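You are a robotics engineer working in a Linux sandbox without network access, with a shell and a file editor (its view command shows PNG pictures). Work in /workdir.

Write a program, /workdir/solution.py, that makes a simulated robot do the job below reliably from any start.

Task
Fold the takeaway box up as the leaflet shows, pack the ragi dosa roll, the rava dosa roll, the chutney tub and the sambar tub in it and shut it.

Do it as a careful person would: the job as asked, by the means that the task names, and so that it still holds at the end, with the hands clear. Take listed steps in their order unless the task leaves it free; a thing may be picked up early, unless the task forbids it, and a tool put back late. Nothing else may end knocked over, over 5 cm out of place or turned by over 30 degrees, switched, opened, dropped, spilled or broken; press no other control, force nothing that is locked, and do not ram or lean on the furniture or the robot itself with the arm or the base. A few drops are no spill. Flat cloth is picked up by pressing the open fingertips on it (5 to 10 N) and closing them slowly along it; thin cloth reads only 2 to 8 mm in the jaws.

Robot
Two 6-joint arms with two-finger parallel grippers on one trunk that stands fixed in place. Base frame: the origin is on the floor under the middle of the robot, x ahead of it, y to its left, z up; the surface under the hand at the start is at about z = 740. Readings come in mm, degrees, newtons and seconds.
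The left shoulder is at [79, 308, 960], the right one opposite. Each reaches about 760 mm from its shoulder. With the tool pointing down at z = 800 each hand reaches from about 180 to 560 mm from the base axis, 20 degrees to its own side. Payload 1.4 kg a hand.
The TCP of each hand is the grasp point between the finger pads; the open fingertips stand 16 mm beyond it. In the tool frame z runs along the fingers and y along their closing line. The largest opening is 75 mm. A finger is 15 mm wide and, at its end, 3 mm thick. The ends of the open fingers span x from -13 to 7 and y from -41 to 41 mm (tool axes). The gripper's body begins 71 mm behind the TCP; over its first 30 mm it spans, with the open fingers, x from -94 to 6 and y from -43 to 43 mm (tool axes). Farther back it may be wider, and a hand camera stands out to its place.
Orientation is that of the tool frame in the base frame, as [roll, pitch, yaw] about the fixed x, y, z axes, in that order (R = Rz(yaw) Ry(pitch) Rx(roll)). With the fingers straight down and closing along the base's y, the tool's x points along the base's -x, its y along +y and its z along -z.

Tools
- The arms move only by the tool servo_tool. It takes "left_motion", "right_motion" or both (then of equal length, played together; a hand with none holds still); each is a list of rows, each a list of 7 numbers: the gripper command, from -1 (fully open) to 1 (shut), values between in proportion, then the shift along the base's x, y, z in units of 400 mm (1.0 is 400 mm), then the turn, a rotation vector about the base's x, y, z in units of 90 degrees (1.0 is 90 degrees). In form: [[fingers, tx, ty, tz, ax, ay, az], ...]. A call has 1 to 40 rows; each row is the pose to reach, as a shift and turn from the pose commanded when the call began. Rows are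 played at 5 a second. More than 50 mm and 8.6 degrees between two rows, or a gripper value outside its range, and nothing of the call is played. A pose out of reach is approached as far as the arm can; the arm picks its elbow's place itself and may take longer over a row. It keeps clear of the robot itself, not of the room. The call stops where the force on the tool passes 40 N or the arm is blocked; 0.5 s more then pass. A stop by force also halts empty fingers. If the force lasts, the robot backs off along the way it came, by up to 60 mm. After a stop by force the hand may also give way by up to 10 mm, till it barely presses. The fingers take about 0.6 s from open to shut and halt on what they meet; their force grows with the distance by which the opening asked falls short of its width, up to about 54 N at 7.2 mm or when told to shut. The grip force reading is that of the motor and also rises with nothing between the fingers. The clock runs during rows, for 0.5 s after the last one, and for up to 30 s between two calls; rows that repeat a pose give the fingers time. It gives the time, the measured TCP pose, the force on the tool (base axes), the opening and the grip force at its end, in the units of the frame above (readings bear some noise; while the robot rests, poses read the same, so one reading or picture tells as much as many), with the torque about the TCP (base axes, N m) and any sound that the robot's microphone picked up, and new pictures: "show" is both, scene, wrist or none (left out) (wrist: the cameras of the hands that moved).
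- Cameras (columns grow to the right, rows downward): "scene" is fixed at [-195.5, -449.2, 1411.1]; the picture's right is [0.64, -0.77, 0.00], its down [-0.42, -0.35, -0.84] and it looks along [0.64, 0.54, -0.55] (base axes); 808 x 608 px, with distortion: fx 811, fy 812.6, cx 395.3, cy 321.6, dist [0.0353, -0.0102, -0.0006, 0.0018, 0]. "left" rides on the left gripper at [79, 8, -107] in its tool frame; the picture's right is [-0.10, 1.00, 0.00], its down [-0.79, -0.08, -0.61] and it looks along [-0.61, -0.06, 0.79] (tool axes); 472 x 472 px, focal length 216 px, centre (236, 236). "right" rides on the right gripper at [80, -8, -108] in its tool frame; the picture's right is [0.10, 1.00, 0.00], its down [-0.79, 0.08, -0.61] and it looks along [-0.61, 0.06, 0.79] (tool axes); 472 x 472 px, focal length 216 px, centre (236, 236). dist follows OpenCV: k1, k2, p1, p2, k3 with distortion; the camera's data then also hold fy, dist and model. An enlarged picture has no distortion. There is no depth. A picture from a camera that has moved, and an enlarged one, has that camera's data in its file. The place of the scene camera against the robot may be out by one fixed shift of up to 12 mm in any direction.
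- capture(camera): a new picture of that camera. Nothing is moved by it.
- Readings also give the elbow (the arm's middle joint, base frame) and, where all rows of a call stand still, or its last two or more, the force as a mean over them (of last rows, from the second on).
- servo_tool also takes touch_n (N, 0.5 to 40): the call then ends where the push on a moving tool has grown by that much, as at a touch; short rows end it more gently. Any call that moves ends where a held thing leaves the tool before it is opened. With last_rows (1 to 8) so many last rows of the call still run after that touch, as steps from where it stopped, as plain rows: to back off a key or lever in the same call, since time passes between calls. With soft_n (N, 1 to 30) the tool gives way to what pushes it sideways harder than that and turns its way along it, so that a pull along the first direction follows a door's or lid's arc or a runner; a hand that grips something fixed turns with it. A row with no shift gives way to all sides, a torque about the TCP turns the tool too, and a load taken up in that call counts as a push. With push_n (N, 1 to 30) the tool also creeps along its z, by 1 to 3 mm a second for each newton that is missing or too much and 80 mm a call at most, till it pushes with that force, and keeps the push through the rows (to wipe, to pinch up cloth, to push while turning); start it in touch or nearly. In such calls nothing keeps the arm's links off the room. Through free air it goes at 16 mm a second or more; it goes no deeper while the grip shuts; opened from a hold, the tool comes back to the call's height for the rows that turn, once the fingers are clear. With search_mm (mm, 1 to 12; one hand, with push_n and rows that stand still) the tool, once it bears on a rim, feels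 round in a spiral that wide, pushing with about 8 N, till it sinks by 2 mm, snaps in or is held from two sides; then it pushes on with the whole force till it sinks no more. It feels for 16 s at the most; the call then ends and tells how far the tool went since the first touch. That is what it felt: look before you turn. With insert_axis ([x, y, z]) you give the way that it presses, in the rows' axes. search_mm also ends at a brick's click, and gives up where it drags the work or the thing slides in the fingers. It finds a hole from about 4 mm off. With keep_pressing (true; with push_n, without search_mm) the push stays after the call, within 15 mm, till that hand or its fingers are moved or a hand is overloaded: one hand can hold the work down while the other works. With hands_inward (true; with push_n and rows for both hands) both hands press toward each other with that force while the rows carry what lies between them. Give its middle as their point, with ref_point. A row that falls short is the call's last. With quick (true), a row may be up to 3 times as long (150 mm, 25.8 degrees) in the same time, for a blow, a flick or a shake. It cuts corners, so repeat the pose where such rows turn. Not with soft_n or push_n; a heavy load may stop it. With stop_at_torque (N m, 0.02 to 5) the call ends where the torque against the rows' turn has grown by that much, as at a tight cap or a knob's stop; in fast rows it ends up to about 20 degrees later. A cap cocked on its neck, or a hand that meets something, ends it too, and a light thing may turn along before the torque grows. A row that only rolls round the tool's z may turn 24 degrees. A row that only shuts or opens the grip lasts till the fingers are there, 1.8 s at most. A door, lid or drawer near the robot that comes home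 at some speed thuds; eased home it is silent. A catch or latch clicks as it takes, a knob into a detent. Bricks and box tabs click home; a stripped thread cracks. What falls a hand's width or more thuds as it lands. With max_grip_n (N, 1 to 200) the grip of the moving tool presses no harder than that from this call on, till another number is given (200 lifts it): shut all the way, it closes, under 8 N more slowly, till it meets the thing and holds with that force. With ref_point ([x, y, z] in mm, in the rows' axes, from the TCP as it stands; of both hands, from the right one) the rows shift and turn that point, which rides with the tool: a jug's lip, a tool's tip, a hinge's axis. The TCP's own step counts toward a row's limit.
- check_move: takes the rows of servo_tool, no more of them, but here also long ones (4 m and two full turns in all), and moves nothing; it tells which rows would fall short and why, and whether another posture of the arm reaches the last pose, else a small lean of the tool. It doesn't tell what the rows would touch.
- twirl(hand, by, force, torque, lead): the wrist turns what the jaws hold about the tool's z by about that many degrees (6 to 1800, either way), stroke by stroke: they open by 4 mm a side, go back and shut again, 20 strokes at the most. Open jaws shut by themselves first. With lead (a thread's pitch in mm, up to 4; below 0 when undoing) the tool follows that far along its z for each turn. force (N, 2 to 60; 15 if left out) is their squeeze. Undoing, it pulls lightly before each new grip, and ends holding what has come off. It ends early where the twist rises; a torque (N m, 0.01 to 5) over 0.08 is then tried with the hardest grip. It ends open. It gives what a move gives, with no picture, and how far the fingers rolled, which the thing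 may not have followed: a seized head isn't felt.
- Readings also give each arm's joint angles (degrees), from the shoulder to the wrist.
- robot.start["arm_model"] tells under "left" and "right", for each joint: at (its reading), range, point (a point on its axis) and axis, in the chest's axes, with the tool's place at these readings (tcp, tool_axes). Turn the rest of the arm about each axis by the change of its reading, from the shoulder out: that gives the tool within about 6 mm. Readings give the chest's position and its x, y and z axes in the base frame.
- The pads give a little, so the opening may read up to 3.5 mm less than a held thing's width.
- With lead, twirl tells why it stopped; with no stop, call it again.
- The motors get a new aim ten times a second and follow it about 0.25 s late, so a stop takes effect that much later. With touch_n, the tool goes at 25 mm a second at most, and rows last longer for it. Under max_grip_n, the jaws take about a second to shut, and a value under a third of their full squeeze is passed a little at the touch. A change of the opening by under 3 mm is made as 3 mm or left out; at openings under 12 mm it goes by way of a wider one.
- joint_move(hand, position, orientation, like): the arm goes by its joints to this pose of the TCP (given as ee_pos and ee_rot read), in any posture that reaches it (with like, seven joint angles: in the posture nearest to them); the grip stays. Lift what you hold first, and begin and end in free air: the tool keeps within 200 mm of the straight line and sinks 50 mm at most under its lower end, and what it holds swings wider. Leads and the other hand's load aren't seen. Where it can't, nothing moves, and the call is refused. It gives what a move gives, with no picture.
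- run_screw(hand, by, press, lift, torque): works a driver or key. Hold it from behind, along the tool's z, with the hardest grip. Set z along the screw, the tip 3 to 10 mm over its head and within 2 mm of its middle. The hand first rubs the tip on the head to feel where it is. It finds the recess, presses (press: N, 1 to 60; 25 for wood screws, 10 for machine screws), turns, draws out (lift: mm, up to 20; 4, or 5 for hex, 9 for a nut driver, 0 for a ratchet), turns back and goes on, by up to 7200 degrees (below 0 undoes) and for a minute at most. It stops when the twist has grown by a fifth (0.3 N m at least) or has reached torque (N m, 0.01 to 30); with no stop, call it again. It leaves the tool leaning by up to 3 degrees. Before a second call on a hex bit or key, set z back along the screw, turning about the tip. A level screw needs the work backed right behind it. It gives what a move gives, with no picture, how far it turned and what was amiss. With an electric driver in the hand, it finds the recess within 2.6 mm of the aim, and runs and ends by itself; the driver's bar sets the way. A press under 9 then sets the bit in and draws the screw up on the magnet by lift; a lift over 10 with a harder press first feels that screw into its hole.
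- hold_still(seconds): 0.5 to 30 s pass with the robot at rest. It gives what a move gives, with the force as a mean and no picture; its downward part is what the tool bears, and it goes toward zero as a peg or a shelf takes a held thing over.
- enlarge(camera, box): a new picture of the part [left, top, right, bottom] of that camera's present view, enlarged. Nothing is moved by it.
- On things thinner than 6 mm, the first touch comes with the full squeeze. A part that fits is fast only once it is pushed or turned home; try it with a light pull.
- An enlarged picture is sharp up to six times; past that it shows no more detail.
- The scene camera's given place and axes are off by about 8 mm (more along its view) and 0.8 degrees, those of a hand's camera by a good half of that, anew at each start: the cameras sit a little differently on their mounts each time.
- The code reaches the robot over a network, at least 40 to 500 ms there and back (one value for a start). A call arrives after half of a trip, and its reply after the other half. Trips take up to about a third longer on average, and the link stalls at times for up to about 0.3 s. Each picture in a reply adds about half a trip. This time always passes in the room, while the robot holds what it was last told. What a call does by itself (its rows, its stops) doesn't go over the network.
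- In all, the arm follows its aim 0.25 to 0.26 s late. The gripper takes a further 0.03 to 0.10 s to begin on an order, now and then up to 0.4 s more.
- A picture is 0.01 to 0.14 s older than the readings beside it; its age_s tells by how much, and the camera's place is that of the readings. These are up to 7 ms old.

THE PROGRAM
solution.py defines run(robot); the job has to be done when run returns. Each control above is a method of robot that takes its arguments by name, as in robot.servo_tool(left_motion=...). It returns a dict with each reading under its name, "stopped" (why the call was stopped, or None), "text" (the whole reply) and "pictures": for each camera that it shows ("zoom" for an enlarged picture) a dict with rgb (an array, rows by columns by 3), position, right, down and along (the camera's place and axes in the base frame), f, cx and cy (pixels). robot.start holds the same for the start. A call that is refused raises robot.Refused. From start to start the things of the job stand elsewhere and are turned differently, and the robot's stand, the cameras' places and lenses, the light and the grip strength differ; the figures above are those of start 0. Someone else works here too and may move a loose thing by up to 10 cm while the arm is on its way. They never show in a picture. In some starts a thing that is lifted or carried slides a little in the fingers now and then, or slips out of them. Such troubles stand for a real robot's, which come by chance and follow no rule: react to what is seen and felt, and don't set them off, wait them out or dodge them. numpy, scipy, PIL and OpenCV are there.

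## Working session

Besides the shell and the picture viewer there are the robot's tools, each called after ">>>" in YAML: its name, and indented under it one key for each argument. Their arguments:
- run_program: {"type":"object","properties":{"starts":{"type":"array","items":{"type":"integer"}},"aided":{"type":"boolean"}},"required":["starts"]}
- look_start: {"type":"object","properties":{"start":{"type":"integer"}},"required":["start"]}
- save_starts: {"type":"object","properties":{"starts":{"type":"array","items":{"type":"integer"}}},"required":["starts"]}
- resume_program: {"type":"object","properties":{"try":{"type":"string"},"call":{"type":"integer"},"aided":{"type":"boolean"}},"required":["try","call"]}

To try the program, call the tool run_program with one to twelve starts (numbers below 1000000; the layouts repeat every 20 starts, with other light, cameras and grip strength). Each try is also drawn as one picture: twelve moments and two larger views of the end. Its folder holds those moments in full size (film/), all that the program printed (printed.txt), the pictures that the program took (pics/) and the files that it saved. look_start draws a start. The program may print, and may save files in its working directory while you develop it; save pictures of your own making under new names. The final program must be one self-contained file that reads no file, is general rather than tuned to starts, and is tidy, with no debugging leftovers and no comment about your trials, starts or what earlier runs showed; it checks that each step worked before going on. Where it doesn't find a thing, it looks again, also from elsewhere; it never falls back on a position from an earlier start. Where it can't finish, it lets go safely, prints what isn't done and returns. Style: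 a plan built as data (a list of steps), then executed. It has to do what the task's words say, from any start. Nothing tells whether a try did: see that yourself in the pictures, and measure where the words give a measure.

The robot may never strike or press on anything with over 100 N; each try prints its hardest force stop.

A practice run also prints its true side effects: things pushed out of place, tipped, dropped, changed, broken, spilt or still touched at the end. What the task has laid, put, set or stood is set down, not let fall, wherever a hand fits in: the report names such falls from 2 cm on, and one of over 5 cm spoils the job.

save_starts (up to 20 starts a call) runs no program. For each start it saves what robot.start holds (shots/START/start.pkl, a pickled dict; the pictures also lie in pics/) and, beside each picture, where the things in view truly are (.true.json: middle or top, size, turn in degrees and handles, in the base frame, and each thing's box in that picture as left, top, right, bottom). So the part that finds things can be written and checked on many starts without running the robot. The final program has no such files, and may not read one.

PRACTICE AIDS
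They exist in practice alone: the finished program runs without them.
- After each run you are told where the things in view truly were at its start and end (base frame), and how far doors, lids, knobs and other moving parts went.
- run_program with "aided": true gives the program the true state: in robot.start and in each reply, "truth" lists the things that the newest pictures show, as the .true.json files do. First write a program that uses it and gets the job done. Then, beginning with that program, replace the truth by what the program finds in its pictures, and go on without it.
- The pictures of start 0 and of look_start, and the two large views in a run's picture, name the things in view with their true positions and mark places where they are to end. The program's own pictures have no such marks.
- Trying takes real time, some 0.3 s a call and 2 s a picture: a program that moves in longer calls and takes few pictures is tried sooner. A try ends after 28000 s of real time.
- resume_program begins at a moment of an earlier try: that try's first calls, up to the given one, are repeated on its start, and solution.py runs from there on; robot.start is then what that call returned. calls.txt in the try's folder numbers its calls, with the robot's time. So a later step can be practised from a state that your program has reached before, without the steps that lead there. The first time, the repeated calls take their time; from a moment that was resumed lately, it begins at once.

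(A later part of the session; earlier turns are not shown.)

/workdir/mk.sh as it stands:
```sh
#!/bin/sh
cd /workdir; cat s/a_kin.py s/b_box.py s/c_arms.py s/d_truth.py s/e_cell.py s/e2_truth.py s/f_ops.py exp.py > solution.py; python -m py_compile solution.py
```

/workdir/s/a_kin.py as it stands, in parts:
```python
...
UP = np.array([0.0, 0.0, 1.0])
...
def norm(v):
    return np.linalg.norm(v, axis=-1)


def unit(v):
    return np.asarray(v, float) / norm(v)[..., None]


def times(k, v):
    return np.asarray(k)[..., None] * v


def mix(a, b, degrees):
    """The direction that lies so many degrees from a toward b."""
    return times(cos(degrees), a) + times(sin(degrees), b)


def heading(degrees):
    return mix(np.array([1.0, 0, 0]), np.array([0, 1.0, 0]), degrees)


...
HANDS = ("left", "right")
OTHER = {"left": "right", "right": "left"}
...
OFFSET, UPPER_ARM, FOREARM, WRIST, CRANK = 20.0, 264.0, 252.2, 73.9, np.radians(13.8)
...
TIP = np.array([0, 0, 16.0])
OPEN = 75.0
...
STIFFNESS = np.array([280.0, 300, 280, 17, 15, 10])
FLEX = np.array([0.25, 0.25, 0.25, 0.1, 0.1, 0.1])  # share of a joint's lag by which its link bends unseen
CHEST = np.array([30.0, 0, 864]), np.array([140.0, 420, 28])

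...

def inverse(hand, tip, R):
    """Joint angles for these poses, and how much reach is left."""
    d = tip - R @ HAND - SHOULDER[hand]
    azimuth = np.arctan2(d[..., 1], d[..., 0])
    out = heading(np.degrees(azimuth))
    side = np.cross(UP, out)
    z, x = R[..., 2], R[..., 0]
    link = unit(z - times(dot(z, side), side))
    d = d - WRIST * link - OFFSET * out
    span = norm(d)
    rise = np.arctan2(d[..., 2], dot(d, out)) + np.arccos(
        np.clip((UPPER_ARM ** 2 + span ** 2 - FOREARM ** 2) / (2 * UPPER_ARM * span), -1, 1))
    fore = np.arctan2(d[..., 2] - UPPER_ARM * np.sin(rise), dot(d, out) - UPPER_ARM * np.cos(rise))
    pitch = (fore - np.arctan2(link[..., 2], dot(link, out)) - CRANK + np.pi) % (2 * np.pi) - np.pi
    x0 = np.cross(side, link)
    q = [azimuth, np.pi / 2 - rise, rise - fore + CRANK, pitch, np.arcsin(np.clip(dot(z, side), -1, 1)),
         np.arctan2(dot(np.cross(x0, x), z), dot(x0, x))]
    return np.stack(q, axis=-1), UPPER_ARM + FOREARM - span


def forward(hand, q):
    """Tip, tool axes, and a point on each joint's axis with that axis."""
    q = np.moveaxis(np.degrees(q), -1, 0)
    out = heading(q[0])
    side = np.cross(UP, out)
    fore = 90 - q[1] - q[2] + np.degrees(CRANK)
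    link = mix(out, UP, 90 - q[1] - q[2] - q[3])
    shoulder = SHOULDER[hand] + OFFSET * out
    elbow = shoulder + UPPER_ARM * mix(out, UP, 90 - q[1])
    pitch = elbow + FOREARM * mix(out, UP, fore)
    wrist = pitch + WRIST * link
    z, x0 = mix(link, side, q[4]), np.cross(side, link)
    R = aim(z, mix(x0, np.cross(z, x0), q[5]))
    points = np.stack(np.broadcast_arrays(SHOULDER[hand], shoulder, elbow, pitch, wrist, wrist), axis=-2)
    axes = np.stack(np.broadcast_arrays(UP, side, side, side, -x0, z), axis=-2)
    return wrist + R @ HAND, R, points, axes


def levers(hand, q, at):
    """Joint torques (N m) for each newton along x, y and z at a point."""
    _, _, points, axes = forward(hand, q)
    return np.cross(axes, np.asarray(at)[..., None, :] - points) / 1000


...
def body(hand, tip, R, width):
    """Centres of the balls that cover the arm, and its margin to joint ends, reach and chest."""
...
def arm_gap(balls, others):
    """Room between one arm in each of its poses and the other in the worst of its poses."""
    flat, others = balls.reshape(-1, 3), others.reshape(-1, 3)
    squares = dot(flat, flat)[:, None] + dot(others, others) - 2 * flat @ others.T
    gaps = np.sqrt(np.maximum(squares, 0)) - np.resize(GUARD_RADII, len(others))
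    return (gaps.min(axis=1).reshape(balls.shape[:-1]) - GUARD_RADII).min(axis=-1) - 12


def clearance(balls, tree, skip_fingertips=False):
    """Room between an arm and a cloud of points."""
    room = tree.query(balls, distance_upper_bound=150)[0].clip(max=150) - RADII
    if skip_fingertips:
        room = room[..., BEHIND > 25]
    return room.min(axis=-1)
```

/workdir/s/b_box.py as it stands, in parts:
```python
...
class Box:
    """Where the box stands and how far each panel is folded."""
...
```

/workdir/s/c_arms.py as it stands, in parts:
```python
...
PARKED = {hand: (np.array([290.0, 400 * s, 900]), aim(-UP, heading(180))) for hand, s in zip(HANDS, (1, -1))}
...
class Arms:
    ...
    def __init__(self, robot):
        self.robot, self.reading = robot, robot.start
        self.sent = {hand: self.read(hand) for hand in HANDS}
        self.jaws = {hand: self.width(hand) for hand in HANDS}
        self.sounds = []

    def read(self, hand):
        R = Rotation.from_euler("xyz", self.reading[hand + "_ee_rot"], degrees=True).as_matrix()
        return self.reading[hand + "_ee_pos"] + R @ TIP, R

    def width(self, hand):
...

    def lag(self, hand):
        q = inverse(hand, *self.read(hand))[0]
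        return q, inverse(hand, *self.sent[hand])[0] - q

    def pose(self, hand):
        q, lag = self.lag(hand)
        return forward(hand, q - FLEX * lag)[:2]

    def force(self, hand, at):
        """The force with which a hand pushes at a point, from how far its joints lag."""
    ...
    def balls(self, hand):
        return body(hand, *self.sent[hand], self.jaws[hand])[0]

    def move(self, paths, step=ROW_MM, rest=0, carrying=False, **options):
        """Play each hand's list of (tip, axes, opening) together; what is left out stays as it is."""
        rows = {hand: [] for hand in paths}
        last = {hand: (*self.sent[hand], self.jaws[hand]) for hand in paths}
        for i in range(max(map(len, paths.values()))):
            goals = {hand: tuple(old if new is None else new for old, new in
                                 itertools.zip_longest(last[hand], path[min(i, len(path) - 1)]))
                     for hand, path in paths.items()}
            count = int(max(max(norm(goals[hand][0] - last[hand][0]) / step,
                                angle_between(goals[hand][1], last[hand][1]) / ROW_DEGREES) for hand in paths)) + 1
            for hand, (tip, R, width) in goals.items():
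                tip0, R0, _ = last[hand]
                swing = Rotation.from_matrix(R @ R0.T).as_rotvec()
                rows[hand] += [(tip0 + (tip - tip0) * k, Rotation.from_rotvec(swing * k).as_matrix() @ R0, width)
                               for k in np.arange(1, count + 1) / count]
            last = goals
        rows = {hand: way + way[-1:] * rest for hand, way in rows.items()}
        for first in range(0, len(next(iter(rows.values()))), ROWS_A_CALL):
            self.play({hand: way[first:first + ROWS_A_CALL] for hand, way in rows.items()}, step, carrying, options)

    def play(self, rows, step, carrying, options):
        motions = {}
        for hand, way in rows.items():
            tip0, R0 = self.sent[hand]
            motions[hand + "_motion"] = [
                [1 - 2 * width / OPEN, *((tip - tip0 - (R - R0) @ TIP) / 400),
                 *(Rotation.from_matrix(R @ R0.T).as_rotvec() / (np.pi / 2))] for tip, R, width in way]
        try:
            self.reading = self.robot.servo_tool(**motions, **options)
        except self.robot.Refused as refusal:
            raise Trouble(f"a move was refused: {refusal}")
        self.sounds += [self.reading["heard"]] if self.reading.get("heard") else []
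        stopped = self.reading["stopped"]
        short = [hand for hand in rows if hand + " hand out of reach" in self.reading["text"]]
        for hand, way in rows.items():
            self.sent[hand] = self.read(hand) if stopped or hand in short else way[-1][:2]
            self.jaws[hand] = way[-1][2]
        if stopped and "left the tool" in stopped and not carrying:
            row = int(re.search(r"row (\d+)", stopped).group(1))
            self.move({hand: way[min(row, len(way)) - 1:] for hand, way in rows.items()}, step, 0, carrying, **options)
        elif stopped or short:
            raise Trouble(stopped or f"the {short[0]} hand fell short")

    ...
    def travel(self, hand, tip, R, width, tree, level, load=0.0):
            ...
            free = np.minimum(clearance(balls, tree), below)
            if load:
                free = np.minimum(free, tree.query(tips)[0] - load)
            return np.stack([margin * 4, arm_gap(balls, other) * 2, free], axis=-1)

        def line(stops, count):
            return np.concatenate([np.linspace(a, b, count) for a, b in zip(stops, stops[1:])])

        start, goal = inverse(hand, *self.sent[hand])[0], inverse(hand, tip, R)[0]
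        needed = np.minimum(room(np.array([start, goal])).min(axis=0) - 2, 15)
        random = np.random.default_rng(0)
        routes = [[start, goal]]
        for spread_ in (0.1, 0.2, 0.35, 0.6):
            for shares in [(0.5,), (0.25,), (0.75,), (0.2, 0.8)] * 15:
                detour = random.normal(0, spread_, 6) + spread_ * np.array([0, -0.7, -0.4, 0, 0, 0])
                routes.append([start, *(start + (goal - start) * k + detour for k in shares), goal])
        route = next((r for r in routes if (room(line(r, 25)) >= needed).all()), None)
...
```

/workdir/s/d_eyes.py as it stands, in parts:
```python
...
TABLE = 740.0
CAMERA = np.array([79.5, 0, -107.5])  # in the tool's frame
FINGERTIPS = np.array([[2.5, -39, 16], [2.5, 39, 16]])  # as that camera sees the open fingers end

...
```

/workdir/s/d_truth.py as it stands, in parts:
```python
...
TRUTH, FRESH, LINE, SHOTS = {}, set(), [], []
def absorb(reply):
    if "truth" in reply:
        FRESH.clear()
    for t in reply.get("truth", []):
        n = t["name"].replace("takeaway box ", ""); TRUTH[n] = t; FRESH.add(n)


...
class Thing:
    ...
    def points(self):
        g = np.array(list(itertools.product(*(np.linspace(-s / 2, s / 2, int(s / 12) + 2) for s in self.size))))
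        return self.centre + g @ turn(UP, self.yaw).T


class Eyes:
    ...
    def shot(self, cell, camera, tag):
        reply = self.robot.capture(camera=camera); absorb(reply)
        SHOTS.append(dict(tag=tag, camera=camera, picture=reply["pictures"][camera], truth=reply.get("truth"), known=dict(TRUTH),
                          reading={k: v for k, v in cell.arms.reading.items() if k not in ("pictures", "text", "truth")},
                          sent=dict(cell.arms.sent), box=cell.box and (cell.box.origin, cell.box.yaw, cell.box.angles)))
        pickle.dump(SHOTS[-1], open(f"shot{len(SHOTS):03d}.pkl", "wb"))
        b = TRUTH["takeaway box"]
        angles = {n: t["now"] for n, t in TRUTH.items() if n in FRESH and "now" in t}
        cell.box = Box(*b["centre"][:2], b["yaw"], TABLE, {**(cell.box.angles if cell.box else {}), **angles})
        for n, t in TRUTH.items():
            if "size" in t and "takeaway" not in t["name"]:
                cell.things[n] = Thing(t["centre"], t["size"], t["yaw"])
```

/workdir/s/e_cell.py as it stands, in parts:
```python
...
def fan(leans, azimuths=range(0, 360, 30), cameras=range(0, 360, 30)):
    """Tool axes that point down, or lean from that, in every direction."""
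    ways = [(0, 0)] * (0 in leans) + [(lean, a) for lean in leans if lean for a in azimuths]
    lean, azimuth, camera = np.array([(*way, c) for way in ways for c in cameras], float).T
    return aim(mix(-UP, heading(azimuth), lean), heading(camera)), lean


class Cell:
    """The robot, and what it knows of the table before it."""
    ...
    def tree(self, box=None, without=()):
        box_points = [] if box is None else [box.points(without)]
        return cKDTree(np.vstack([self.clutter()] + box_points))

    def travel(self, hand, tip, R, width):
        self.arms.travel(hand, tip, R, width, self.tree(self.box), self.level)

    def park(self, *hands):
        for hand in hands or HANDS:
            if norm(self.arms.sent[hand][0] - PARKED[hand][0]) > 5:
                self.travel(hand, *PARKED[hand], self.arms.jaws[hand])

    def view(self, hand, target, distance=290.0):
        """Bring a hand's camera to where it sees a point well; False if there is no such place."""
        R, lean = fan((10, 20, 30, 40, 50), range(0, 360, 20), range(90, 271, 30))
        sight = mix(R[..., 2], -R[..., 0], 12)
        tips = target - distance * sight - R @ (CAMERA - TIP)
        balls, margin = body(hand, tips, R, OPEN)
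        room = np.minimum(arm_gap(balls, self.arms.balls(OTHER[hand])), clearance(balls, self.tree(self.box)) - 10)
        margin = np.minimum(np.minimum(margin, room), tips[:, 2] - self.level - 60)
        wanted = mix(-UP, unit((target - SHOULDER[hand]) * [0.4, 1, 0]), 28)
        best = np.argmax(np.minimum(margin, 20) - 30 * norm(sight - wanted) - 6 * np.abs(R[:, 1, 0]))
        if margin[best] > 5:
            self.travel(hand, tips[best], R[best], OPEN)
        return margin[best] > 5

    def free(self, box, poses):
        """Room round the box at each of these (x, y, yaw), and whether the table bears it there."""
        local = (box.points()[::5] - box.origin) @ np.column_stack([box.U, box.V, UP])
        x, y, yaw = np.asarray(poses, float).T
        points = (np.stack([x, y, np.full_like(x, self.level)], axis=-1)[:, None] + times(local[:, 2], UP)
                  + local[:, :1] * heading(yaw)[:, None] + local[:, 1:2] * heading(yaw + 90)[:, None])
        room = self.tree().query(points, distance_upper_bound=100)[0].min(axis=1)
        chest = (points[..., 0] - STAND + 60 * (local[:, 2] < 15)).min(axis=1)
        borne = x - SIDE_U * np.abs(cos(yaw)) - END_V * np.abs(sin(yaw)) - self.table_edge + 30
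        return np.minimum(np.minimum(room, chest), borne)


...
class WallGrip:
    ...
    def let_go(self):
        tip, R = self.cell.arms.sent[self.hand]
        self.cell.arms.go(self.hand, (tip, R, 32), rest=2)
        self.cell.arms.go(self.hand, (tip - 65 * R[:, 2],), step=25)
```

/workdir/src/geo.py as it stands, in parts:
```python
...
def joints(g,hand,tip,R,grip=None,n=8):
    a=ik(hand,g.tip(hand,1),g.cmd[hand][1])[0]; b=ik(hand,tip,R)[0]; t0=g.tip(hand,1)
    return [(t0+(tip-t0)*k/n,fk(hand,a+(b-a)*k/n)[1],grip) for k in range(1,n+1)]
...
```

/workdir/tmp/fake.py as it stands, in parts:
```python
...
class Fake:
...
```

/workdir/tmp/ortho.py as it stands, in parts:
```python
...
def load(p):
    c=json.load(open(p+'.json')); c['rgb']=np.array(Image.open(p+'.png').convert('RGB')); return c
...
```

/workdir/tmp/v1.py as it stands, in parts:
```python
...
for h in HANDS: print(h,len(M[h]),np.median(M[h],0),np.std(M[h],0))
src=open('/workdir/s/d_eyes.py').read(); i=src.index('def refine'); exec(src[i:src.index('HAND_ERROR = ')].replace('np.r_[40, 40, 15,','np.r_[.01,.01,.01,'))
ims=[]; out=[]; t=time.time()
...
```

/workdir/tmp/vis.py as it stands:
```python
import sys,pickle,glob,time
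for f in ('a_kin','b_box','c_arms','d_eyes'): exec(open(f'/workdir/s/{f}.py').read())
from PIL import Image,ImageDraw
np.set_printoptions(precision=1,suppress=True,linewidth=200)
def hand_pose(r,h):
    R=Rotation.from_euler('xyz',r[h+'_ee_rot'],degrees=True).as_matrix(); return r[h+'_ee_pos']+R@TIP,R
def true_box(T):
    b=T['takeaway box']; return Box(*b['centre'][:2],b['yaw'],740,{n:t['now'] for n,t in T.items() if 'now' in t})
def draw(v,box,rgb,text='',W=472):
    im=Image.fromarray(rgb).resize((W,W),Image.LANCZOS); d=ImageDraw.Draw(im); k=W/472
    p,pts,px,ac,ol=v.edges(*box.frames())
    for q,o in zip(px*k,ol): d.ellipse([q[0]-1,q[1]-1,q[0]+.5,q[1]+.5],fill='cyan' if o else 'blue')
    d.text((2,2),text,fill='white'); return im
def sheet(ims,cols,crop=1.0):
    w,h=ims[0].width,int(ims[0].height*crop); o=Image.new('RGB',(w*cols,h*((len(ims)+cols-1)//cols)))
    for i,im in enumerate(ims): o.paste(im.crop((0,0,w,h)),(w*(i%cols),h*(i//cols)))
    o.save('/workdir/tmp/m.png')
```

```bash
cd /workdir && cp -r s s_bak1 && cat tmp/sub.py && python3 - <<'E'
import re
def sub(f,*pairs):
    t=open(f).read()
    for a,b in pairs:
        assert t.count(a)==1,(f,a,t.count(a))
        t=t.replace(a,b)
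    open(f,'w').write(t)
sub('s/a_kin.py',
('''CHEST = np.array([30.0''','''ZEROS = {hand: np.zeros(6) for hand in HANDS}  # how far each joint stands beyond its reading, as the cameras tell
CHEST = np.array([30.0'''),
('''def inverse(hand, tip, R):
    """Joint angles for these poses, and how much reach is left."""''','''def inverse(hand, tip, R, true=True):
    """Joint readings for these poses (true ones, or as the robot reckons them), and how much reach is left."""'''),
('''    return np.stack(q, axis=-1), UPPER_ARM''','''    return np.stack(q, axis=-1) - true * ZEROS[hand], UPPER_ARM'''),
('''def forward(hand, q):''','''def forward(hand, q, true=True):'''),
('''    q = np.moveaxis(np.degrees(q), -1, 0)''','''    q = np.moveaxis(np.degrees(q + true * ZEROS[hand]), -1, 0)'''))
sub('s/c_arms.py',
('''        self.sent = {hand: self.read(hand) for hand in HANDS}
''','''        self.command = {hand: self.joints(hand) for hand in HANDS}
        self.bias = {hand: np.zeros(3) for hand in HANDS}  # what a hand's camera last saw of its place's error
'''),
('''    def read(self, hand):
        R = Rotation.from_euler("xyz", self.reading[hand + "_ee_rot"], degrees=True).as_matrix()
        return self.reading[hand + "_ee_pos"] + R @ TIP, R
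''','''    def joints(self, hand):
        R = Rotation.from_euler("xyz", self.reading[hand + "_ee_rot"], degrees=True).as_matrix()
        return inverse(hand, self.reading[hand + "_ee_pos"] + R @ TIP, R, true=False)[0]

    def sent(self, hand):
        tip, R = forward(hand, self.command[hand])[:2]
        return tip + self.bias[hand], R
'''),
('''    def lag(self, hand):
        q = inverse(hand, *self.read(hand))[0]
        return q, inverse(hand, *self.sent[hand])[0] - q

    def pose(self, hand):
        q, lag = self.lag(hand)
        return forward(hand, q - FLEX * lag)[:2]
''','''    def pose(self, hand):
        q = self.joints(hand)
        tip, R = forward(hand, q - FLEX * (self.command[hand] - q))[:2]
        return tip + self.bias[hand], R
'''),
('''        q, lag = self.lag(hand)
        weight = np.array([1, 1, 1, 5, 5, 5])
        return np.linalg.lstsq(levers(hand, q, at) * weight[:, None], lag * STIFFNESS * weight, rcond=None)[0]
''','''        q, weight = self.joints(hand), np.array([1, 1, 1, 5, 5, 5])
        torque = (self.command[hand] - q) * STIFFNESS
        return np.linalg.lstsq(levers(hand, q, at) * weight[:, None], torque * weight, rcond=None)[0]
'''),
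('''*self.sent[hand], self.jaws[hand])[0]''','''*self.sent(hand), self.jaws[hand])[0]'''),
('''(*self.sent[hand], self.jaws[hand]) for hand''','''(*self.sent(hand), self.jaws[hand]) for hand'''),
('''        motions = {}
        for hand, way in rows.items():
            tip0, R0 = self.sent[hand]
            motions[hand + "_motion"] = [
                [1 - 2 * width / OPEN, *((tip - tip0 - (R - R0) @ TIP) / 400),
                 *(Rotation.from_matrix(R @ R0.T).as_rotvec() / (np.pi / 2))] for tip, R, width in way]
''','''        motions, ends = {}, {}
        for hand, way in rows.items():
            tips, R, widths = map(np.array, zip(*way))
            q = np.vstack([self.command[hand], inverse(hand, tips - self.bias[hand], R)[0]])
            tips, R = forward(hand, q, true=False)[:2]
            shifts, turns = tips - tips[0] - (R - R[0]) @ TIP, Rotation.from_matrix(R @ R[0].T).as_rotvec()
            motions[hand + "_motion"] = np.c_[1 - 2 * widths / OPEN, shifts[1:] / 400, turns[1:] / (np.pi / 2)].tolist()
            ends[hand] = q[-1]
'''),
('''            self.sent[hand] = self.read(hand) if stopped or hand in short else way[-1][:2]
''','''            self.command[hand] = self.joints(hand) if stopped or hand in short else ends[hand]
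'''),
('''            self.sent[hand] = self.read(hand)
''','''            self.command[hand] = self.joints(hand)
        self.bias[hand] = np.zeros(3)
'''),
('''inverse(hand, *self.sent[hand])[0], inverse''','''self.command[hand], inverse'''))
sub('s/e_cell.py',
('''self.arms.sent[hand][0] - PARKED''','''self.arms.sent(hand)[0] - PARKED'''),
('''self.cell.arms.sent[self.hand]''','''self.cell.arms.sent(self.hand)'''))
t=open('s/e_cell.py').read()
a=t.index('    def view(self'); b=t.index('    def free(self')
t=t[:a]+'''    def vantage(self, hand, points, wanted, distances=(300, 360, 420), camera=180):
        """Bring a hand's camera to where it sees these points along a wanted direction; False if it can't."""
        R = np.tile(fan((0, 10, 20, 30, 40, 50), range(0, 360, 20))[0], (len(distances), 1, 1))
        distance = np.repeat(distances, len(R) // len(distances))
        sight = mix(R[..., 2], -R[..., 0], 11)
        eyes = (points.min(axis=0) + points.max(axis=0)) / 2 - times(distance, sight)
        tips = eyes - R @ (CAMERA - TIP)
        balls, margin = body(hand, tips, R, OPEN)
        room = np.minimum(arm_gap(balls, self.arms.balls(OTHER[hand])), clearance(balls, self.tree(self.box)) - 15)
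        margin = np.minimum(np.minimum(margin, room), tips[:, 2] - self.level - 60)
        x, y, z = np.moveaxis((points[::len(points) // 80 + 1] - eyes[:, None]) @ R, -1, 0)
        shown = ((x < 0.14 * z) & (x > -0.55 * z) & (np.abs(y) < 0.8 * z - 0.6 * x)).mean(axis=1)
        score = 80 * shown - 40 * norm(sight - wanted) + 4 * R[..., 0] @ heading(camera) - 0.08 * distance
        best = np.argmax(score + 10 * np.minimum(margin, 15))
        if margin[best] > 5:
            self.travel(hand, tips[best], R[best], OPEN)
        return margin[best] > 5

'''+t[b:]
open('s/e_cell.py','w').write(t)
sub('s/d_truth.py',('sent=dict(cell.arms.sent)','command=dict(cell.arms.command), zeros={h:z.copy() for h,z in ZEROS.items()}'))
sub('s/d_eyes.py',('[[2.5, -39, 16], [2.5, 39, 16]]','[[5.5, -39, 13.5], [5.5, 39, 13.5]]'))
E
cat > exp.py <<'E'
@guarded
def run(robot):
    cell=Cell(robot); arms=cell.arms; absorb(robot.start)
    cell.fixtures=np.array(list(itertools.product([530.],range(-600,601,20),range(740,1100,20))))
    cell.park()
    def shot(h,tag):
        b,t=cell.box,dict(cell.things); cell.eyes.shot(cell,h,tag); cell.box,cell.things=b,t
    for hand,s in zip(HANDS,(1,-1)):
        for x,y in ((560,430),(290,430),(290,110),(560,110)):
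            p=np.array([[x,s*y,TABLE]])
            if cell.vantage(hand,p,unit(p[0]-[230,s*(0.8*y+30),1120]),(400+(x-290)*0.2,)): shot(hand,"sweep")
        cell.park(hand)
    shot("scene","scene")
    b=TRUTH["takeaway box"]; box=Box(*b["centre"][:2],b["yaw"],TABLE)
    for hand,s in zip(HANDS,(1,-1)):
        for az,lean,cam in ((-90,35,90),(-20,35,270),(200,12,150)):
            if cell.vantage(hand,box.points(),mix(-UP,heading(s*az),lean),(300,340),s*cam): shot(hand,"calib")
        cell.park(hand)
E
./mk.sh; sed -i 's/^G\[.Eyes.\].shot=shot/G["Eyes"].shot=shot/' tmp/fake.py; cat > tmp/f1.py <<'E'
import sys; sys.argv=sys.argv[:1]
exec(open('/workdir/tmp/fake.py').read().split("if __name__")[0])
def shot(s,cell,h,tag):
    if h!='scene':
        t,R=cell.arms.sent(h); print(tag,h,t+R@(CAMERA-TIP),R[:,2].round(2).tolist(),R[:,0].round(2).tolist())
G['Eyes'].shot=shot
G['run'](Fake(5))
E
python3 tmp/f1.py
```

```text
def sub(p,a,b):
    p='/workdir/'+p; s=open(p).read(); assert s.count(a)==1,(p,a,s.count(a)); open(p,'w').write(s.replace(a,b))
def between(p,a,b,new):
    p='/workdir/'+p; s=open(p).read(); assert s.count(a)==1,(p,a,s.count(a)); i=s.index(a); j=s.index(b,i) if b else len(s); open(p,'w').write(s[:i]+new+s[j:])
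sweep left [ 274.1  361.7 1086. ] [0.47, 0.17, -0.87] [-0.88, 0.09, -0.46]
sweep left [ 225.9  359.3 1128.4] [0.06, 0.34, -0.94] [-0.53, 0.81, 0.26]
sweep left [ 211.8  139.7 1131.2] [0.03, -0.17, -0.98] [-0.87, -0.49, 0.06]
sweep left [ 262.1  110.  1082.6] [0.5, -0.0, -0.87] [-0.87, -0.0, -0.5]
sweep right [ 274.1 -361.7 1086. ] [0.47, -0.17, -0.87] [-0.88, -0.09, -0.46]
sweep right [ 225.9 -359.3 1128.4] [0.06, -0.34, -0.94] [-0.53, -0.81, 0.26]
sweep right [ 211.8 -139.7 1131.2] [0.03, 0.17, -0.98] [-0.87, 0.49, 0.06]
sweep right [ 262.1 -110.  1082.6] [0.5, 0.0, -0.87] [-0.87, 0.0, -0.5]
calib left [ 320.7  161.5 1000.6] [0.09, -0.49, -0.87] [-0.52, 0.72, -0.46]
calib left [179.3  38.6 998.8] [0.47, -0.17, -0.87] [-0.73, 0.48, -0.49]
calib left [ 270.9   77.4 1036.2] [0.17, -0.3, -0.94] [-0.85, 0.43, -0.29]
calib right [ 390.9 -236.4  976. ] [0.09, 0.49, -0.87] [0.58, -0.73, -0.36]
calib right [ 169.3 -100.6 1000.6] [0.47, 0.17, -0.87] [-0.88, 0.09, -0.46]
calib right [ 439.6  -81.9 1075.3] [0.0, 0.0, -1.0] [0.87, -0.5, 0.0]
end
```

```bash
cd /workdir && python3 - <<'E'
import sys; sys.path.insert(0,'tmp'); from sub import *
sub('exp.py',"p=np.array([[x,s*y,TABLE]])","p=np.linspace([x,s*y-300,TABLE],[x,s*y+300,TABLE],21)")
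sub('exp.py',"unit(p[0]-","unit(p[10]-")
E
./mk.sh; python3 tmp/f1.py | head -4
```

```text
sweep left [ 274.1  361.7 1086. ] [0.47, 0.17, -0.87] [-0.88, 0.09, -0.46]
sweep left [ 179.9  372.  1120.1] [0.09, 0.15, -0.98] [-1.0, 0.01, -0.09]
sweep left [ 201.9  176.8 1124.4] [0.03, -0.17, -0.98] [-1.0, -0.01, -0.03]
sweep left [ 262.1  110.  1082.6] [0.5, -0.0, -0.87] [-0.87, -0.0, -0.5]
```

>>> run_program:
  starts: [0,8,10,12,15]
  aided: true

```text
start 0: the program ran to its end; ended at 54 s after 37 calls; force stops 0; side effects: none; picture: runs/068_start0/film.png
truly, at the start (base frame, mm): takeaway box middle [418.0, 252.0, 741.0], turned 159.0 degrees; ragi dosa roll middle [458.0, -244.0, 756.0], turned 6.0 degrees; takeaway box inside top [417.0, 251.0, 743.0], turned 159.0 degrees; rava dosa roll middle [518.0, -239.0, 756.0], turned 3.0 degrees; chutney tub middle [290.0, 537.0, 754.0], turned 5.0 degrees; sambar tub middle [439.0, 530.0, 754.0], turned 143.0 degrees; takeaway box right front ear middle [353.0, 410.0, 741.0], turned to -0.0 degrees (shut 90.0, open 0.0); takeaway box right side middle [308.0, 296.0, 741.0], turned to 0.0 degrees (shut 90.0, open 0.0); takeaway box wall top middle [474.0, 395.0, 741.0], turned to -0.0 degrees (shut 90.0, open 0.0); takeaway box front wall middle [463.0, 367.0, 741.0], turned to -0.0 degrees (shut 90.0, open 0.0); takeaway box inner wall middle [485.0, 422.0, 741.0], turned to -0.0 degrees (shut 90.0, open 0.0); steel dosa platter middle [488.0, -241.0, 744.0], turned 4.0 degrees; takeaway box left front ear middle [573.0, 323.0, 741.0], turned to -0.0 degrees (shut 90.0, open 0.0); takeaway box right back ear middle [263.0, 182.0, 741.0], turned to 0.0 degrees (shut 90.0, open 0.0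); takeaway box lid flap middle [288.0, -78.0, 741.0], turned to 0.0 degrees (shut 90.0, open 0.0); takeaway box left side middle [528.0, 209.0, 741.0], turned to 0.0 degrees (shut 90.0, open 0.0)
truly, at the end (base frame, mm): takeaway box middle [418.0, 252.0, 741.0], turned 159.0 degrees; ragi dosa roll middle [458.0, -244.0, 756.0], turned 6.0 degrees; takeaway box inside top [417.0, 251.0, 743.0], turned 159.0 degrees; rava dosa roll middle [518.0, -239.0, 756.0], turned 3.0 degrees; chutney tub middle [290.0, 537.0, 754.0], turned 5.0 degrees; sambar tub middle [439.0, 530.0, 754.0], turned 143.0 degrees; takeaway box right front ear middle [353.0, 410.0, 741.0], turned to -0.0 degrees (shut 90.0, open 0.0); takeaway box right side middle [308.0, 296.0, 741.0], turned to 0.0 degrees (shut 90.0, open 0.0); takeaway box front wall middle [463.0, 367.0, 741.0], turned to -0.0 degrees (shut 90.0, open 0.0); takeaway box wall top middle [474.0, 395.0, 741.0], turned to -0.0 degrees (shut 90.0, open 0.0); takeaway box inner wall middle [485.0, 422.0, 741.0], turned to -0.0 degrees (shut 90.0, open 0.0); takeaway box right back ear middle [263.0, 182.0, 741.0], turned to 0.0 degrees (shut 90.0, open 0.0); steel dosa platter middle [488.0, -241.0, 744.0], turned 4.0 degrees; takeaway box back wall middle [373.0, 138.0, 741.0], turned to -0.0 degrees (shut 90.0, open 0.0); takeaway box left front ear middle [573.0, 323.0, 741.0], turned to -0.0 degrees (shut 90.0, open 0.0); takeaway box left side middle [528.0, 209.0, 741.0], turned to 0.0 degrees (shut 90.0, open 0.0)
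truly, parts that move: takeaway box right front ear turns from 90 (shut) to 0 (open) degrees: -0 at the start, -0 to -0 on the way, -0 at the end; takeaway box right side turns from 90 (shut) to 0 (open) degrees: 0 at the start, 0 to 0 on the way, 0 at the end; takeaway box wall top turns from 90 (shut) to 0 (open) degrees: -0 at the start, -0 to -0 on the way, -0 at the end; takeaway box front wall turns from 90 (shut) to 0 (open) degrees: -0 at the start, -0 to -0 on the way, -0 at the end; takeaway box inner wall turns from 90 (shut) to 0 (open) degrees: -0 at the start, -0 to -0 on the way, -0 at the end; takeaway box left front ear turns from 90 (shut) to 0 (open) degrees: -0 at the start, -0 to -0 on the way, -0 at the end; takeaway box right back ear turns from 90 (shut) to 0 (open) degrees: 0 at the start, 0 to 0 on the way, 0 at the end; takeaway box lid flap turns from 90 (shut) to 0 (open) degrees: 0 at the start, 0 to 0 on the way, 0 at the end
end

start 8: the program ran to its end; ended at 56 s after 37 calls; force stops 0; side effects: none; picture: runs/068_start8/film.png
truly, at the start (base frame, mm): takeaway box middle [393.0, 65.0, 741.0], turned 16.0 degrees; ragi dosa roll middle [433.0, -387.0, 756.0], turned 12.0 degrees; takeaway box inside top [393.0, 67.0, 743.0], turned 16.0 degrees; rava dosa roll middle [492.0, -377.0, 756.0], turned 9.0 degrees; chutney tub middle [346.0, 513.0, 754.0], turned -39.0 degrees; sambar tub middle [551.0, 339.0, 754.0], turned -77.0 degrees; takeaway box lid flap middle [294.0, 406.0, 741.0], turned to 0.0 degrees (shut 90.0, open 0.0); steel dosa platter middle [463.0, -382.0, 744.0], turned 10.0 degrees; takeaway box right lid wing middle [429.0, 331.0, 741.0], turned to 0.0 degrees (shut 90.0,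 open 0.0); takeaway box lid middle [326.0, 297.0, 741.0], turned to 0.0 degrees (shut 90.0, open 0.0); takeaway box left lid wing middle [221.0, 270.0, 741.0], turned to 0.0 degrees (shut 90.0, open 0.0); takeaway box back wall middle [359.0, 184.0, 741.0], turned to -0.0 degrees (shut 90.0, open 0.0); takeaway box right back ear middle [472.0, 216.0, 741.0], turned to 0.0 degrees (shut 90.0, open 0.0)
truly, at the end (base frame, mm): takeaway box middle [393.0, 65.0, 741.0], turned 16.0 degrees; ragi dosa roll middle [433.0, -387.0, 756.0], turned 12.0 degrees; takeaway box inside top [393.0, 67.0, 743.0], turned 16.0 degrees; rava dosa roll middle [492.0, -377.0, 756.0], turned 9.0 degrees; chutney tub middle [346.0, 513.0, 754.0], turned -39.0 degrees; takeaway box lid flap middle [294.0, 406.0, 741.0], turned to 0.0 degrees (shut 90.0, open 0.0); takeaway box lid middle [326.0, 297.0, 741.0], turned to 0.0 degrees (shut 90.0, open 0.0); takeaway box left lid wing middle [221.0, 270.0, 741.0], turned to 0.0 degrees (shut 90.0, open 0.0); takeaway box right lid wing middle [429.0, 331.0, 741.0], turned to 0.0 degrees (shut 90.0, open 0.0); steel dosa platter middle [463.0, -382.0, 744.0], turned 10.0 degrees; takeaway box back wall middle [359.0, 184.0, 741.0], turned to -0.0 degrees (shut 90.0, open 0.0); takeaway box left back ear middle [246.0, 150.0, 741.0], turned to 0.0 degrees (shut 90.0, open 0.0); takeaway box right back ear middle [472.0, 216.0, 741.0], turned to 0.0 degrees (shut 90.0, open 0.0); takeaway box left front ear middle [314.0, -85.0, 741.0], turned to -0.0 degrees (shut 90.0, open 0.0); takeaway box inner wall middle [444.0, -110.0, 741.0], turned to -0.0 degrees (shut 90.0, open 0.0); takeaway box wall top middle [436.0, -82.0, 741.0], turned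 to -0.0 degrees (shut 90.0, open 0.0)
truly, parts that move: takeaway box lid flap turns from 90 (shut) to 0 (open) degrees: 0 at the start, 0 to 0 on the way, 0 at the end; takeaway box right lid wing turns from 90 (shut) to 0 (open) degrees: 0 at the start, 0 to 0 on the way, 0 at the end; takeaway box lid turns from 90 (shut) to 0 (open) degrees: 0 at the start, 0 to 0 on the way, 0 at the end; takeaway box left lid wing turns from 90 (shut) to 0 (open) degrees: 0 at the start, 0 to 0 on the way, 0 at the end; takeaway box back wall turns from 90 (shut) to 0 (open) degrees: -0 at the start, -0 to -0 on the way, -0 at the end; takeaway box right back ear turns from 90 (shut) to 0 (open) degrees: 0 at the start, 0 to 0 on the way, 0 at the end; takeaway box left back ear turns from 90 (shut) to 0 (open) degrees: 0 at the start, 0 to 0 on the way, 0 at the end; takeaway box left side turns from 90 (shut) to 0 (open) degrees: 0 at the start, 0 to 0 on the way, 0 at the end
end

start 10: the program ran to its end; ended at 58 s after 38 calls; force stops 0; side effects: none; picture: runs/068_start10/film.png
truly, at the start (base frame, mm): takeaway box middle [546.0, 139.0, 741.0], turned 147.0 degrees; ragi dosa roll middle [604.0, -279.0, 756.0], turned -106.0 degrees; takeaway box inside top [545.0, 138.0, 743.0], turned 147.0 degrees; rava dosa roll middle [586.0, -336.0, 756.0], turned -109.0 degrees; chutney tub middle [436.0, 447.0, 754.0], turned -157.0 degrees; sambar tub middle [661.0, 528.0, 754.0], turned -24.0 degrees; takeaway box right side middle [446.0, 203.0, 741.0], turned to 0.0 degrees (shut 90.0, open 0.0); takeaway box right back ear middle [380.0, 99.0, 741.0], turned to 0.0 degrees (shut 90.0, open 0.0); takeaway box right front ear middle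 [513.0, 306.0, 741.0], turned to -0.0 degrees (shut 90.0, open 0.0); takeaway box back wall middle [479.0, 35.0, 741.0], turned to -0.0 degrees (shut 90.0, open 0.0); takeaway box right lid wing middle [323.0, -9.0, 741.0], turned to 0.0 degrees (shut 90.0, open 0.0); takeaway box front wall middle [612.0, 243.0, 741.0], turned to -0.0 degrees (shut 90.0, open 0.0); takeaway box wall top middle [629.0, 268.0, 741.0], turned to -0.0 degrees (shut 90.0, open 0.0); steel dosa platter middle [595.0, -307.0, 744.0], turned -108.0 degrees; takeaway box inner wall middle [644.0, 293.0, 741.0], turned to -0.0 degrees (shut 90.0, open 0.0); takeaway box lid middle [416.0, -64.0, 741.0], turned to 0.0 degrees (shut 90.0, open 0.0)
truly, at the end (base frame, mm): takeaway box middle [546.0, 139.0, 741.0], turned 147.0 degrees; ragi dosa roll middle [604.0, -279.0, 756.0], turned -106.0 degrees; takeaway box inside top [545.0, 138.0, 743.0], turned 147.0 degrees; rava dosa roll middle [586.0, -336.0, 756.0], turned -109.0 degrees; chutney tub middle [436.0, 447.0, 754.0], turned -157.0 degrees; sambar tub middle [661.0, 528.0, 754.0], turned -24.0 degrees; takeaway box right front ear middle [513.0, 306.0, 741.0], turned to -0.0 degrees (shut 90.0, open 0.0); takeaway box lid flap middle [354.0, -160.0, 741.0], turned to 0.0 degrees (shut 90.0, open 0.0); takeaway box right side middle [446.0, 203.0, 741.0], turned to 0.0 degrees (shut 90.0, open 0.0); takeaway box right back ear middle [380.0, 99.0, 741.0], turned to 0.0 degrees (shut 90.0, open 0.0); steel dosa platter middle [595.0, -307.0, 744.0], turned -108.0 degrees; takeaway box left lid wing middle [505.0, -125.0, 741.0], turned to 0.0 degrees (shut 90.0, open 0.0); takeaway box lid middle [416.0, -64.0, 741.0], turned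 to 0.0 degrees (shut 90.0, open 0.0); takeaway box front wall middle [612.0, 243.0, 741.0], turned to -0.0 degrees (shut 90.0, open 0.0); takeaway box wall top middle [629.0, 268.0, 741.0], turned to -0.0 degrees (shut 90.0, open 0.0); takeaway box inner wall middle [644.0, 293.0, 741.0], turned to -0.0 degrees (shut 90.0, open 0.0)
truly, parts that move: takeaway box right side turns from 90 (shut) to 0 (open) degrees: 0 at the start, 0 to 0 on the way, 0 at the end; takeaway box right back ear turns from 90 (shut) to 0 (open) degrees: 0 at the start, 0 to 0 on the way, 0 at the end; takeaway box right front ear turns from 90 (shut) to 0 (open) degrees: -0 at the start, -0 to -0 on the way, -0 at the end; takeaway box back wall turns from 90 (shut) to 0 (open) degrees: -0 at the start, -0 to -0 on the way, -0 at the end; takeaway box right lid wing turns from 90 (shut) to 0 (open) degrees: 0 at the start, 0 to 0 on the way, 0 at the end; takeaway box front wall turns from 90 (shut) to 0 (open) degrees: -0 at the start, -0 to -0 on the way, -0 at the end; takeaway box wall top turns from 90 (shut) to 0 (open) degrees: -0 at the start, -0 to -0 on the way, -0 at the end; takeaway box inner wall turns from 90 (shut) to 0 (open) degrees: -0 at the start, -0 to -0 on the way, -0 at the end
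end

start 12: the program ran to its end; ended at 65 s after 39 calls; force stops 0; side effects: none; picture: runs/068_start12/film.png
truly, at the start (base frame, mm): takeaway box middle [393.0, 252.0, 741.0], turned 178.0 degrees; ragi dosa roll middle [677.0, -238.0, 756.0], turned -45.0 degrees; takeaway box inside top [393.0, 250.0, 743.0], turned 178.0 degrees; rava dosa roll middle [718.0, -282.0, 756.0], turned -48.0 degrees; chutney tub middle [636.0, 567.0, 754.0], turned 77.0 degrees; sambar tub middle [352.0, 560.0, 754.0], turned -38.0 degrees; takeaway box right lid wing middle [277.0, 11.0, 741.0], turned to 0.0 degrees (shut 90.0, open 0.0); takeaway box right front ear middle [279.0, 378.0, 741.0], turned to -0.0 degrees (shut 90.0, open 0.0); takeaway box front wall middle [397.0, 375.0, 741.0], turned to -0.0 degrees (shut 90.0, open 0.0); takeaway box wall top middle [398.0, 405.0, 741.0], turned to -0.0 degrees (shut 90.0, open 0.0); takeaway box inner wall middle [399.0, 434.0, 741.0], turned to -0.0 degrees (shut 90.0, open 0.0); takeaway box lid middle [385.0, 11.0, 741.0], turned to 0.0 degrees (shut 90.0, open 0.0); takeaway box lid flap middle [381.0, -103.0, 741.0], turned to 0.0 degrees (shut 90.0, open 0.0); takeaway box right side middle [275.0, 256.0, 741.0], turned to 0.0 degrees (shut 90.0, open 0.0); takeaway box right back ear middle [271.0, 133.0, 741.0], turned to 0.0 degrees (shut 90.0, open 0.0); takeaway box left front ear middle [515.0, 370.0, 741.0], turned to -0.0 degrees (shut 90.0, open 0.0)
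truly, at the end (base frame, mm): takeaway box middle [393.0, 252.0, 741.0], turned 178.0 degrees; ragi dosa roll middle [677.0, -238.0, 756.0], turned -45.0 degrees; takeaway box inside top [393.0, 250.0, 743.0], turned 178.0 degrees; rava dosa roll middle [718.0, -282.0, 756.0], turned -48.0 degrees; chutney tub middle [636.0, 567.0, 754.0], turned 77.0 degrees; sambar tub middle [352.0, 560.0, 754.0], turned -38.0 degrees; takeaway box right front ear middle [279.0, 378.0, 741.0], turned to -0.0 degrees (shut 90.0, open 0.0); takeaway box wall top middle [398.0, 405.0, 741.0], turned to -0.0 degrees (shut 90.0, open 0.0); takeaway box front wall middle [397.0, 375.0, 741.0], turned to -0.0 degrees (shut 90.0, open 0.0); takeaway box inner wall middle [399.0, 434.0, 741.0], turned to -0.0 degrees (shut 90.0, open 0.0); takeaway box right side middle [275.0, 256.0, 741.0], turned to 0.0 degrees (shut 90.0, open 0.0); takeaway box left front ear middle [515.0, 370.0, 741.0], turned to -0.0 degrees (shut 90.0, open 0.0); takeaway box left side middle [511.0, 248.0, 741.0], turned to 0.0 degrees (shut 90.0, open 0.0); takeaway box right back ear middle [271.0, 133.0, 741.0], turned to 0.0 degrees (shut 90.0, open 0.0); takeaway box back wall middle [389.0, 129.0, 741.0], turned to -0.0 degrees (shut 90.0, open 0.0); takeaway box lid flap middle [381.0, -103.0, 741.0], turned to 0.0 degrees (shut 90.0, open 0.0)
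truly, parts that move: takeaway box right lid wing turns from 90 (shut) to 0 (open) degrees: 0 at the start, 0 to 0 on the way, 0 at the end; takeaway box right front ear turns from 90 (shut) to 0 (open) degrees: -0 at the start, -0 to -0 on the way, -0 at the end; takeaway box front wall turns from 90 (shut) to 0 (open) degrees: -0 at the start, -0 to -0 on the way, -0 at the end; takeaway box wall top turns from 90 (shut) to 0 (open) degrees: -0 at the start, -0 to -0 on the way, -0 at the end; takeaway box inner wall turns from 90 (shut) to 0 (open) degrees: -0 at the start, -0 to -0 on the way, -0 at the end; takeaway box lid turns from 90 (shut) to 0 (open) degrees: 0 at the start, 0 to 0 on the way, 0 at the end; takeaway box lid flap turns from 90 (shut) to 0 (open) degrees: 0 at the start, 0 to 0 on the way, 0 at the end; takeaway box right side turns from 90 (shut) to 0 (open) degrees: 0 at the start, 0 to 0 on the way, 0 at the end
end

start 15: the program ran to its end; ended at 57 s after 39 calls; force stops 0; side effects: none; picture: runs/068_start15/film.png
truly, at the start (base frame, mm): takeaway box middle [303.0, 106.0, 741.0], turned -169.0 degrees; ragi dosa roll middle [453.0, -520.0, 756.0], turned 41.0 degrees; takeaway box inside top [303.0, 104.0, 743.0], turned -169.0 degrees; rava dosa roll middle [500.0, -482.0, 756.0], turned 38.0 degrees; chutney tub middle [419.0, 357.0, 754.0], turned 10.0 degrees; sambar tub middle [637.0, 362.0, 754.0], turned -13.0 degrees; takeaway box left side middle [419.0, 129.0, 741.0], turned to 0.0 degrees (shut 90.0, open 0.0); takeaway box back wall middle [327.0, -15.0, 741.0], turned to -0.0 degrees (shut 90.0, open 0.0); takeaway box front wall middle [279.0, 227.0, 741.0], turned to -0.0 degrees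 (shut 90.0, open 0.0); takeaway box right side middle [187.0, 83.0, 741.0], turned to 0.0 degrees (shut 90.0, open 0.0); takeaway box left back ear middle [443.0, 9.0, 741.0], turned to 0.0 degrees (shut 90.0, open 0.0); takeaway box wall top middle [273.0, 256.0, 741.0], turned to -0.0 degrees (shut 90.0, open 0.0); takeaway box left front ear middle [394.0, 249.0, 741.0], turned to -0.0 degrees (shut 90.0, open 0.0); takeaway box right back ear middle [211.0, -37.0, 741.0], turned to 0.0 degrees (shut 90.0, open 0.0); takeaway box right front ear middle [163.0, 203.0, 741.0], turned to -0.0 degrees (shut 90.0, open 0.0); takeaway box inner wall middle [267.0, 285.0, 741.0], turned to -0.0 degrees (shut 90.0, open 0.0)
truly, at the end (base frame, mm): takeaway box middle [303.0, 106.0, 741.0], turned -169.0 degrees; ragi dosa roll middle [453.0, -520.0, 756.0], turned 41.0 degrees; takeaway box inside top [303.0, 104.0, 743.0], turned -169.0 degrees; rava dosa roll middle [500.0, -482.0, 756.0], turned 38.0 degrees; chutney tub middle [419.0, 357.0, 754.0], turned 10.0 degrees; sambar tub middle [637.0, 362.0, 754.0], turned -13.0 degrees; takeaway box inner wall middle [267.0, 285.0, 741.0], turned to -0.0 degrees (shut 90.0, open 0.0); takeaway box wall top middle [273.0, 256.0, 741.0], turned to -0.0 degrees (shut 90.0, open 0.0); takeaway box front wall middle [279.0, 227.0, 741.0], turned to -0.0 degrees (shut 90.0, open 0.0); takeaway box lid flap middle [372.0, -242.0, 741.0], turned to 0.0 degrees (shut 90.0, open 0.0); takeaway box left front ear middle [394.0, 249.0, 741.0], turned to -0.0 degrees (shut 90.0, open 0.0); steel dosa platter middle [477.0, -501.0, 744.0], turned 39.0 degrees; takeaway box right front ear middle [163.0, 203.0, 741.0], turned to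 -0.0 degrees (shut 90.0, open 0.0); takeaway box right lid wing middle [245.0, -155.0, 741.0], turned to 0.0 degrees (shut 90.0, open 0.0); takeaway box lid middle [350.0, -130.0, 741.0], turned to 0.0 degrees (shut 90.0, open 0.0); takeaway box left side middle [419.0, 129.0, 741.0], turned to 0.0 degrees (shut 90.0, open 0.0)
truly, parts that move: takeaway box left side turns from 90 (shut) to 0 (open) degrees: 0 at the start, 0 to 0 on the way, 0 at the end; takeaway box back wall turns from 90 (shut) to 0 (open) degrees: -0 at the start, -0 to -0 on the way, -0 at the end; takeaway box front wall turns from 90 (shut) to 0 (open) degrees: -0 at the start, -0 to -0 on the way, -0 at the end; takeaway box right side turns from 90 (shut) to 0 (open) degrees: 0 at the start, 0 to 0 on the way, 0 at the end; takeaway box left back ear turns from 90 (shut) to 0 (open) degrees: 0 at the start, 0 to 0 on the way, 0 at the end; takeaway box wall top turns from 90 (shut) to 0 (open) degrees: -0 at the start, -0 to -0 on the way, -0 at the end; takeaway box left front ear turns from 90 (shut) to 0 (open) degrees: -0 at the start, -0 to -0 on the way, -0 at the end; takeaway box right back ear turns from 90 (shut) to 0 (open) degrees: 0 at the start, 0 to 0 on the way, 0 at the end
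end
```

```bash
cd /workdir && cat > tmp/v4.py <<'E'
exec(open('/workdir/tmp/vis.py').read())
ims=[]
for r in (0,10,12):
    for f in sorted(glob.glob(f'/workdir/runs/068_start{r}/shot*.pkl'))[:8]:
        s=pickle.load(open(f,'rb')); ims.append(Image.fromarray(s['picture']['rgb']).resize((250,250),Image.LANCZOS))
ims=[ims[k+j] for k in (0,8,16) for j in (0,3,7,4,1,2,6,5)]
sheet([i.resize((400,400),Image.LANCZOS) for i in ims],4,.62)
E
python3 tmp/v4.py
```

```text
(no output)
```

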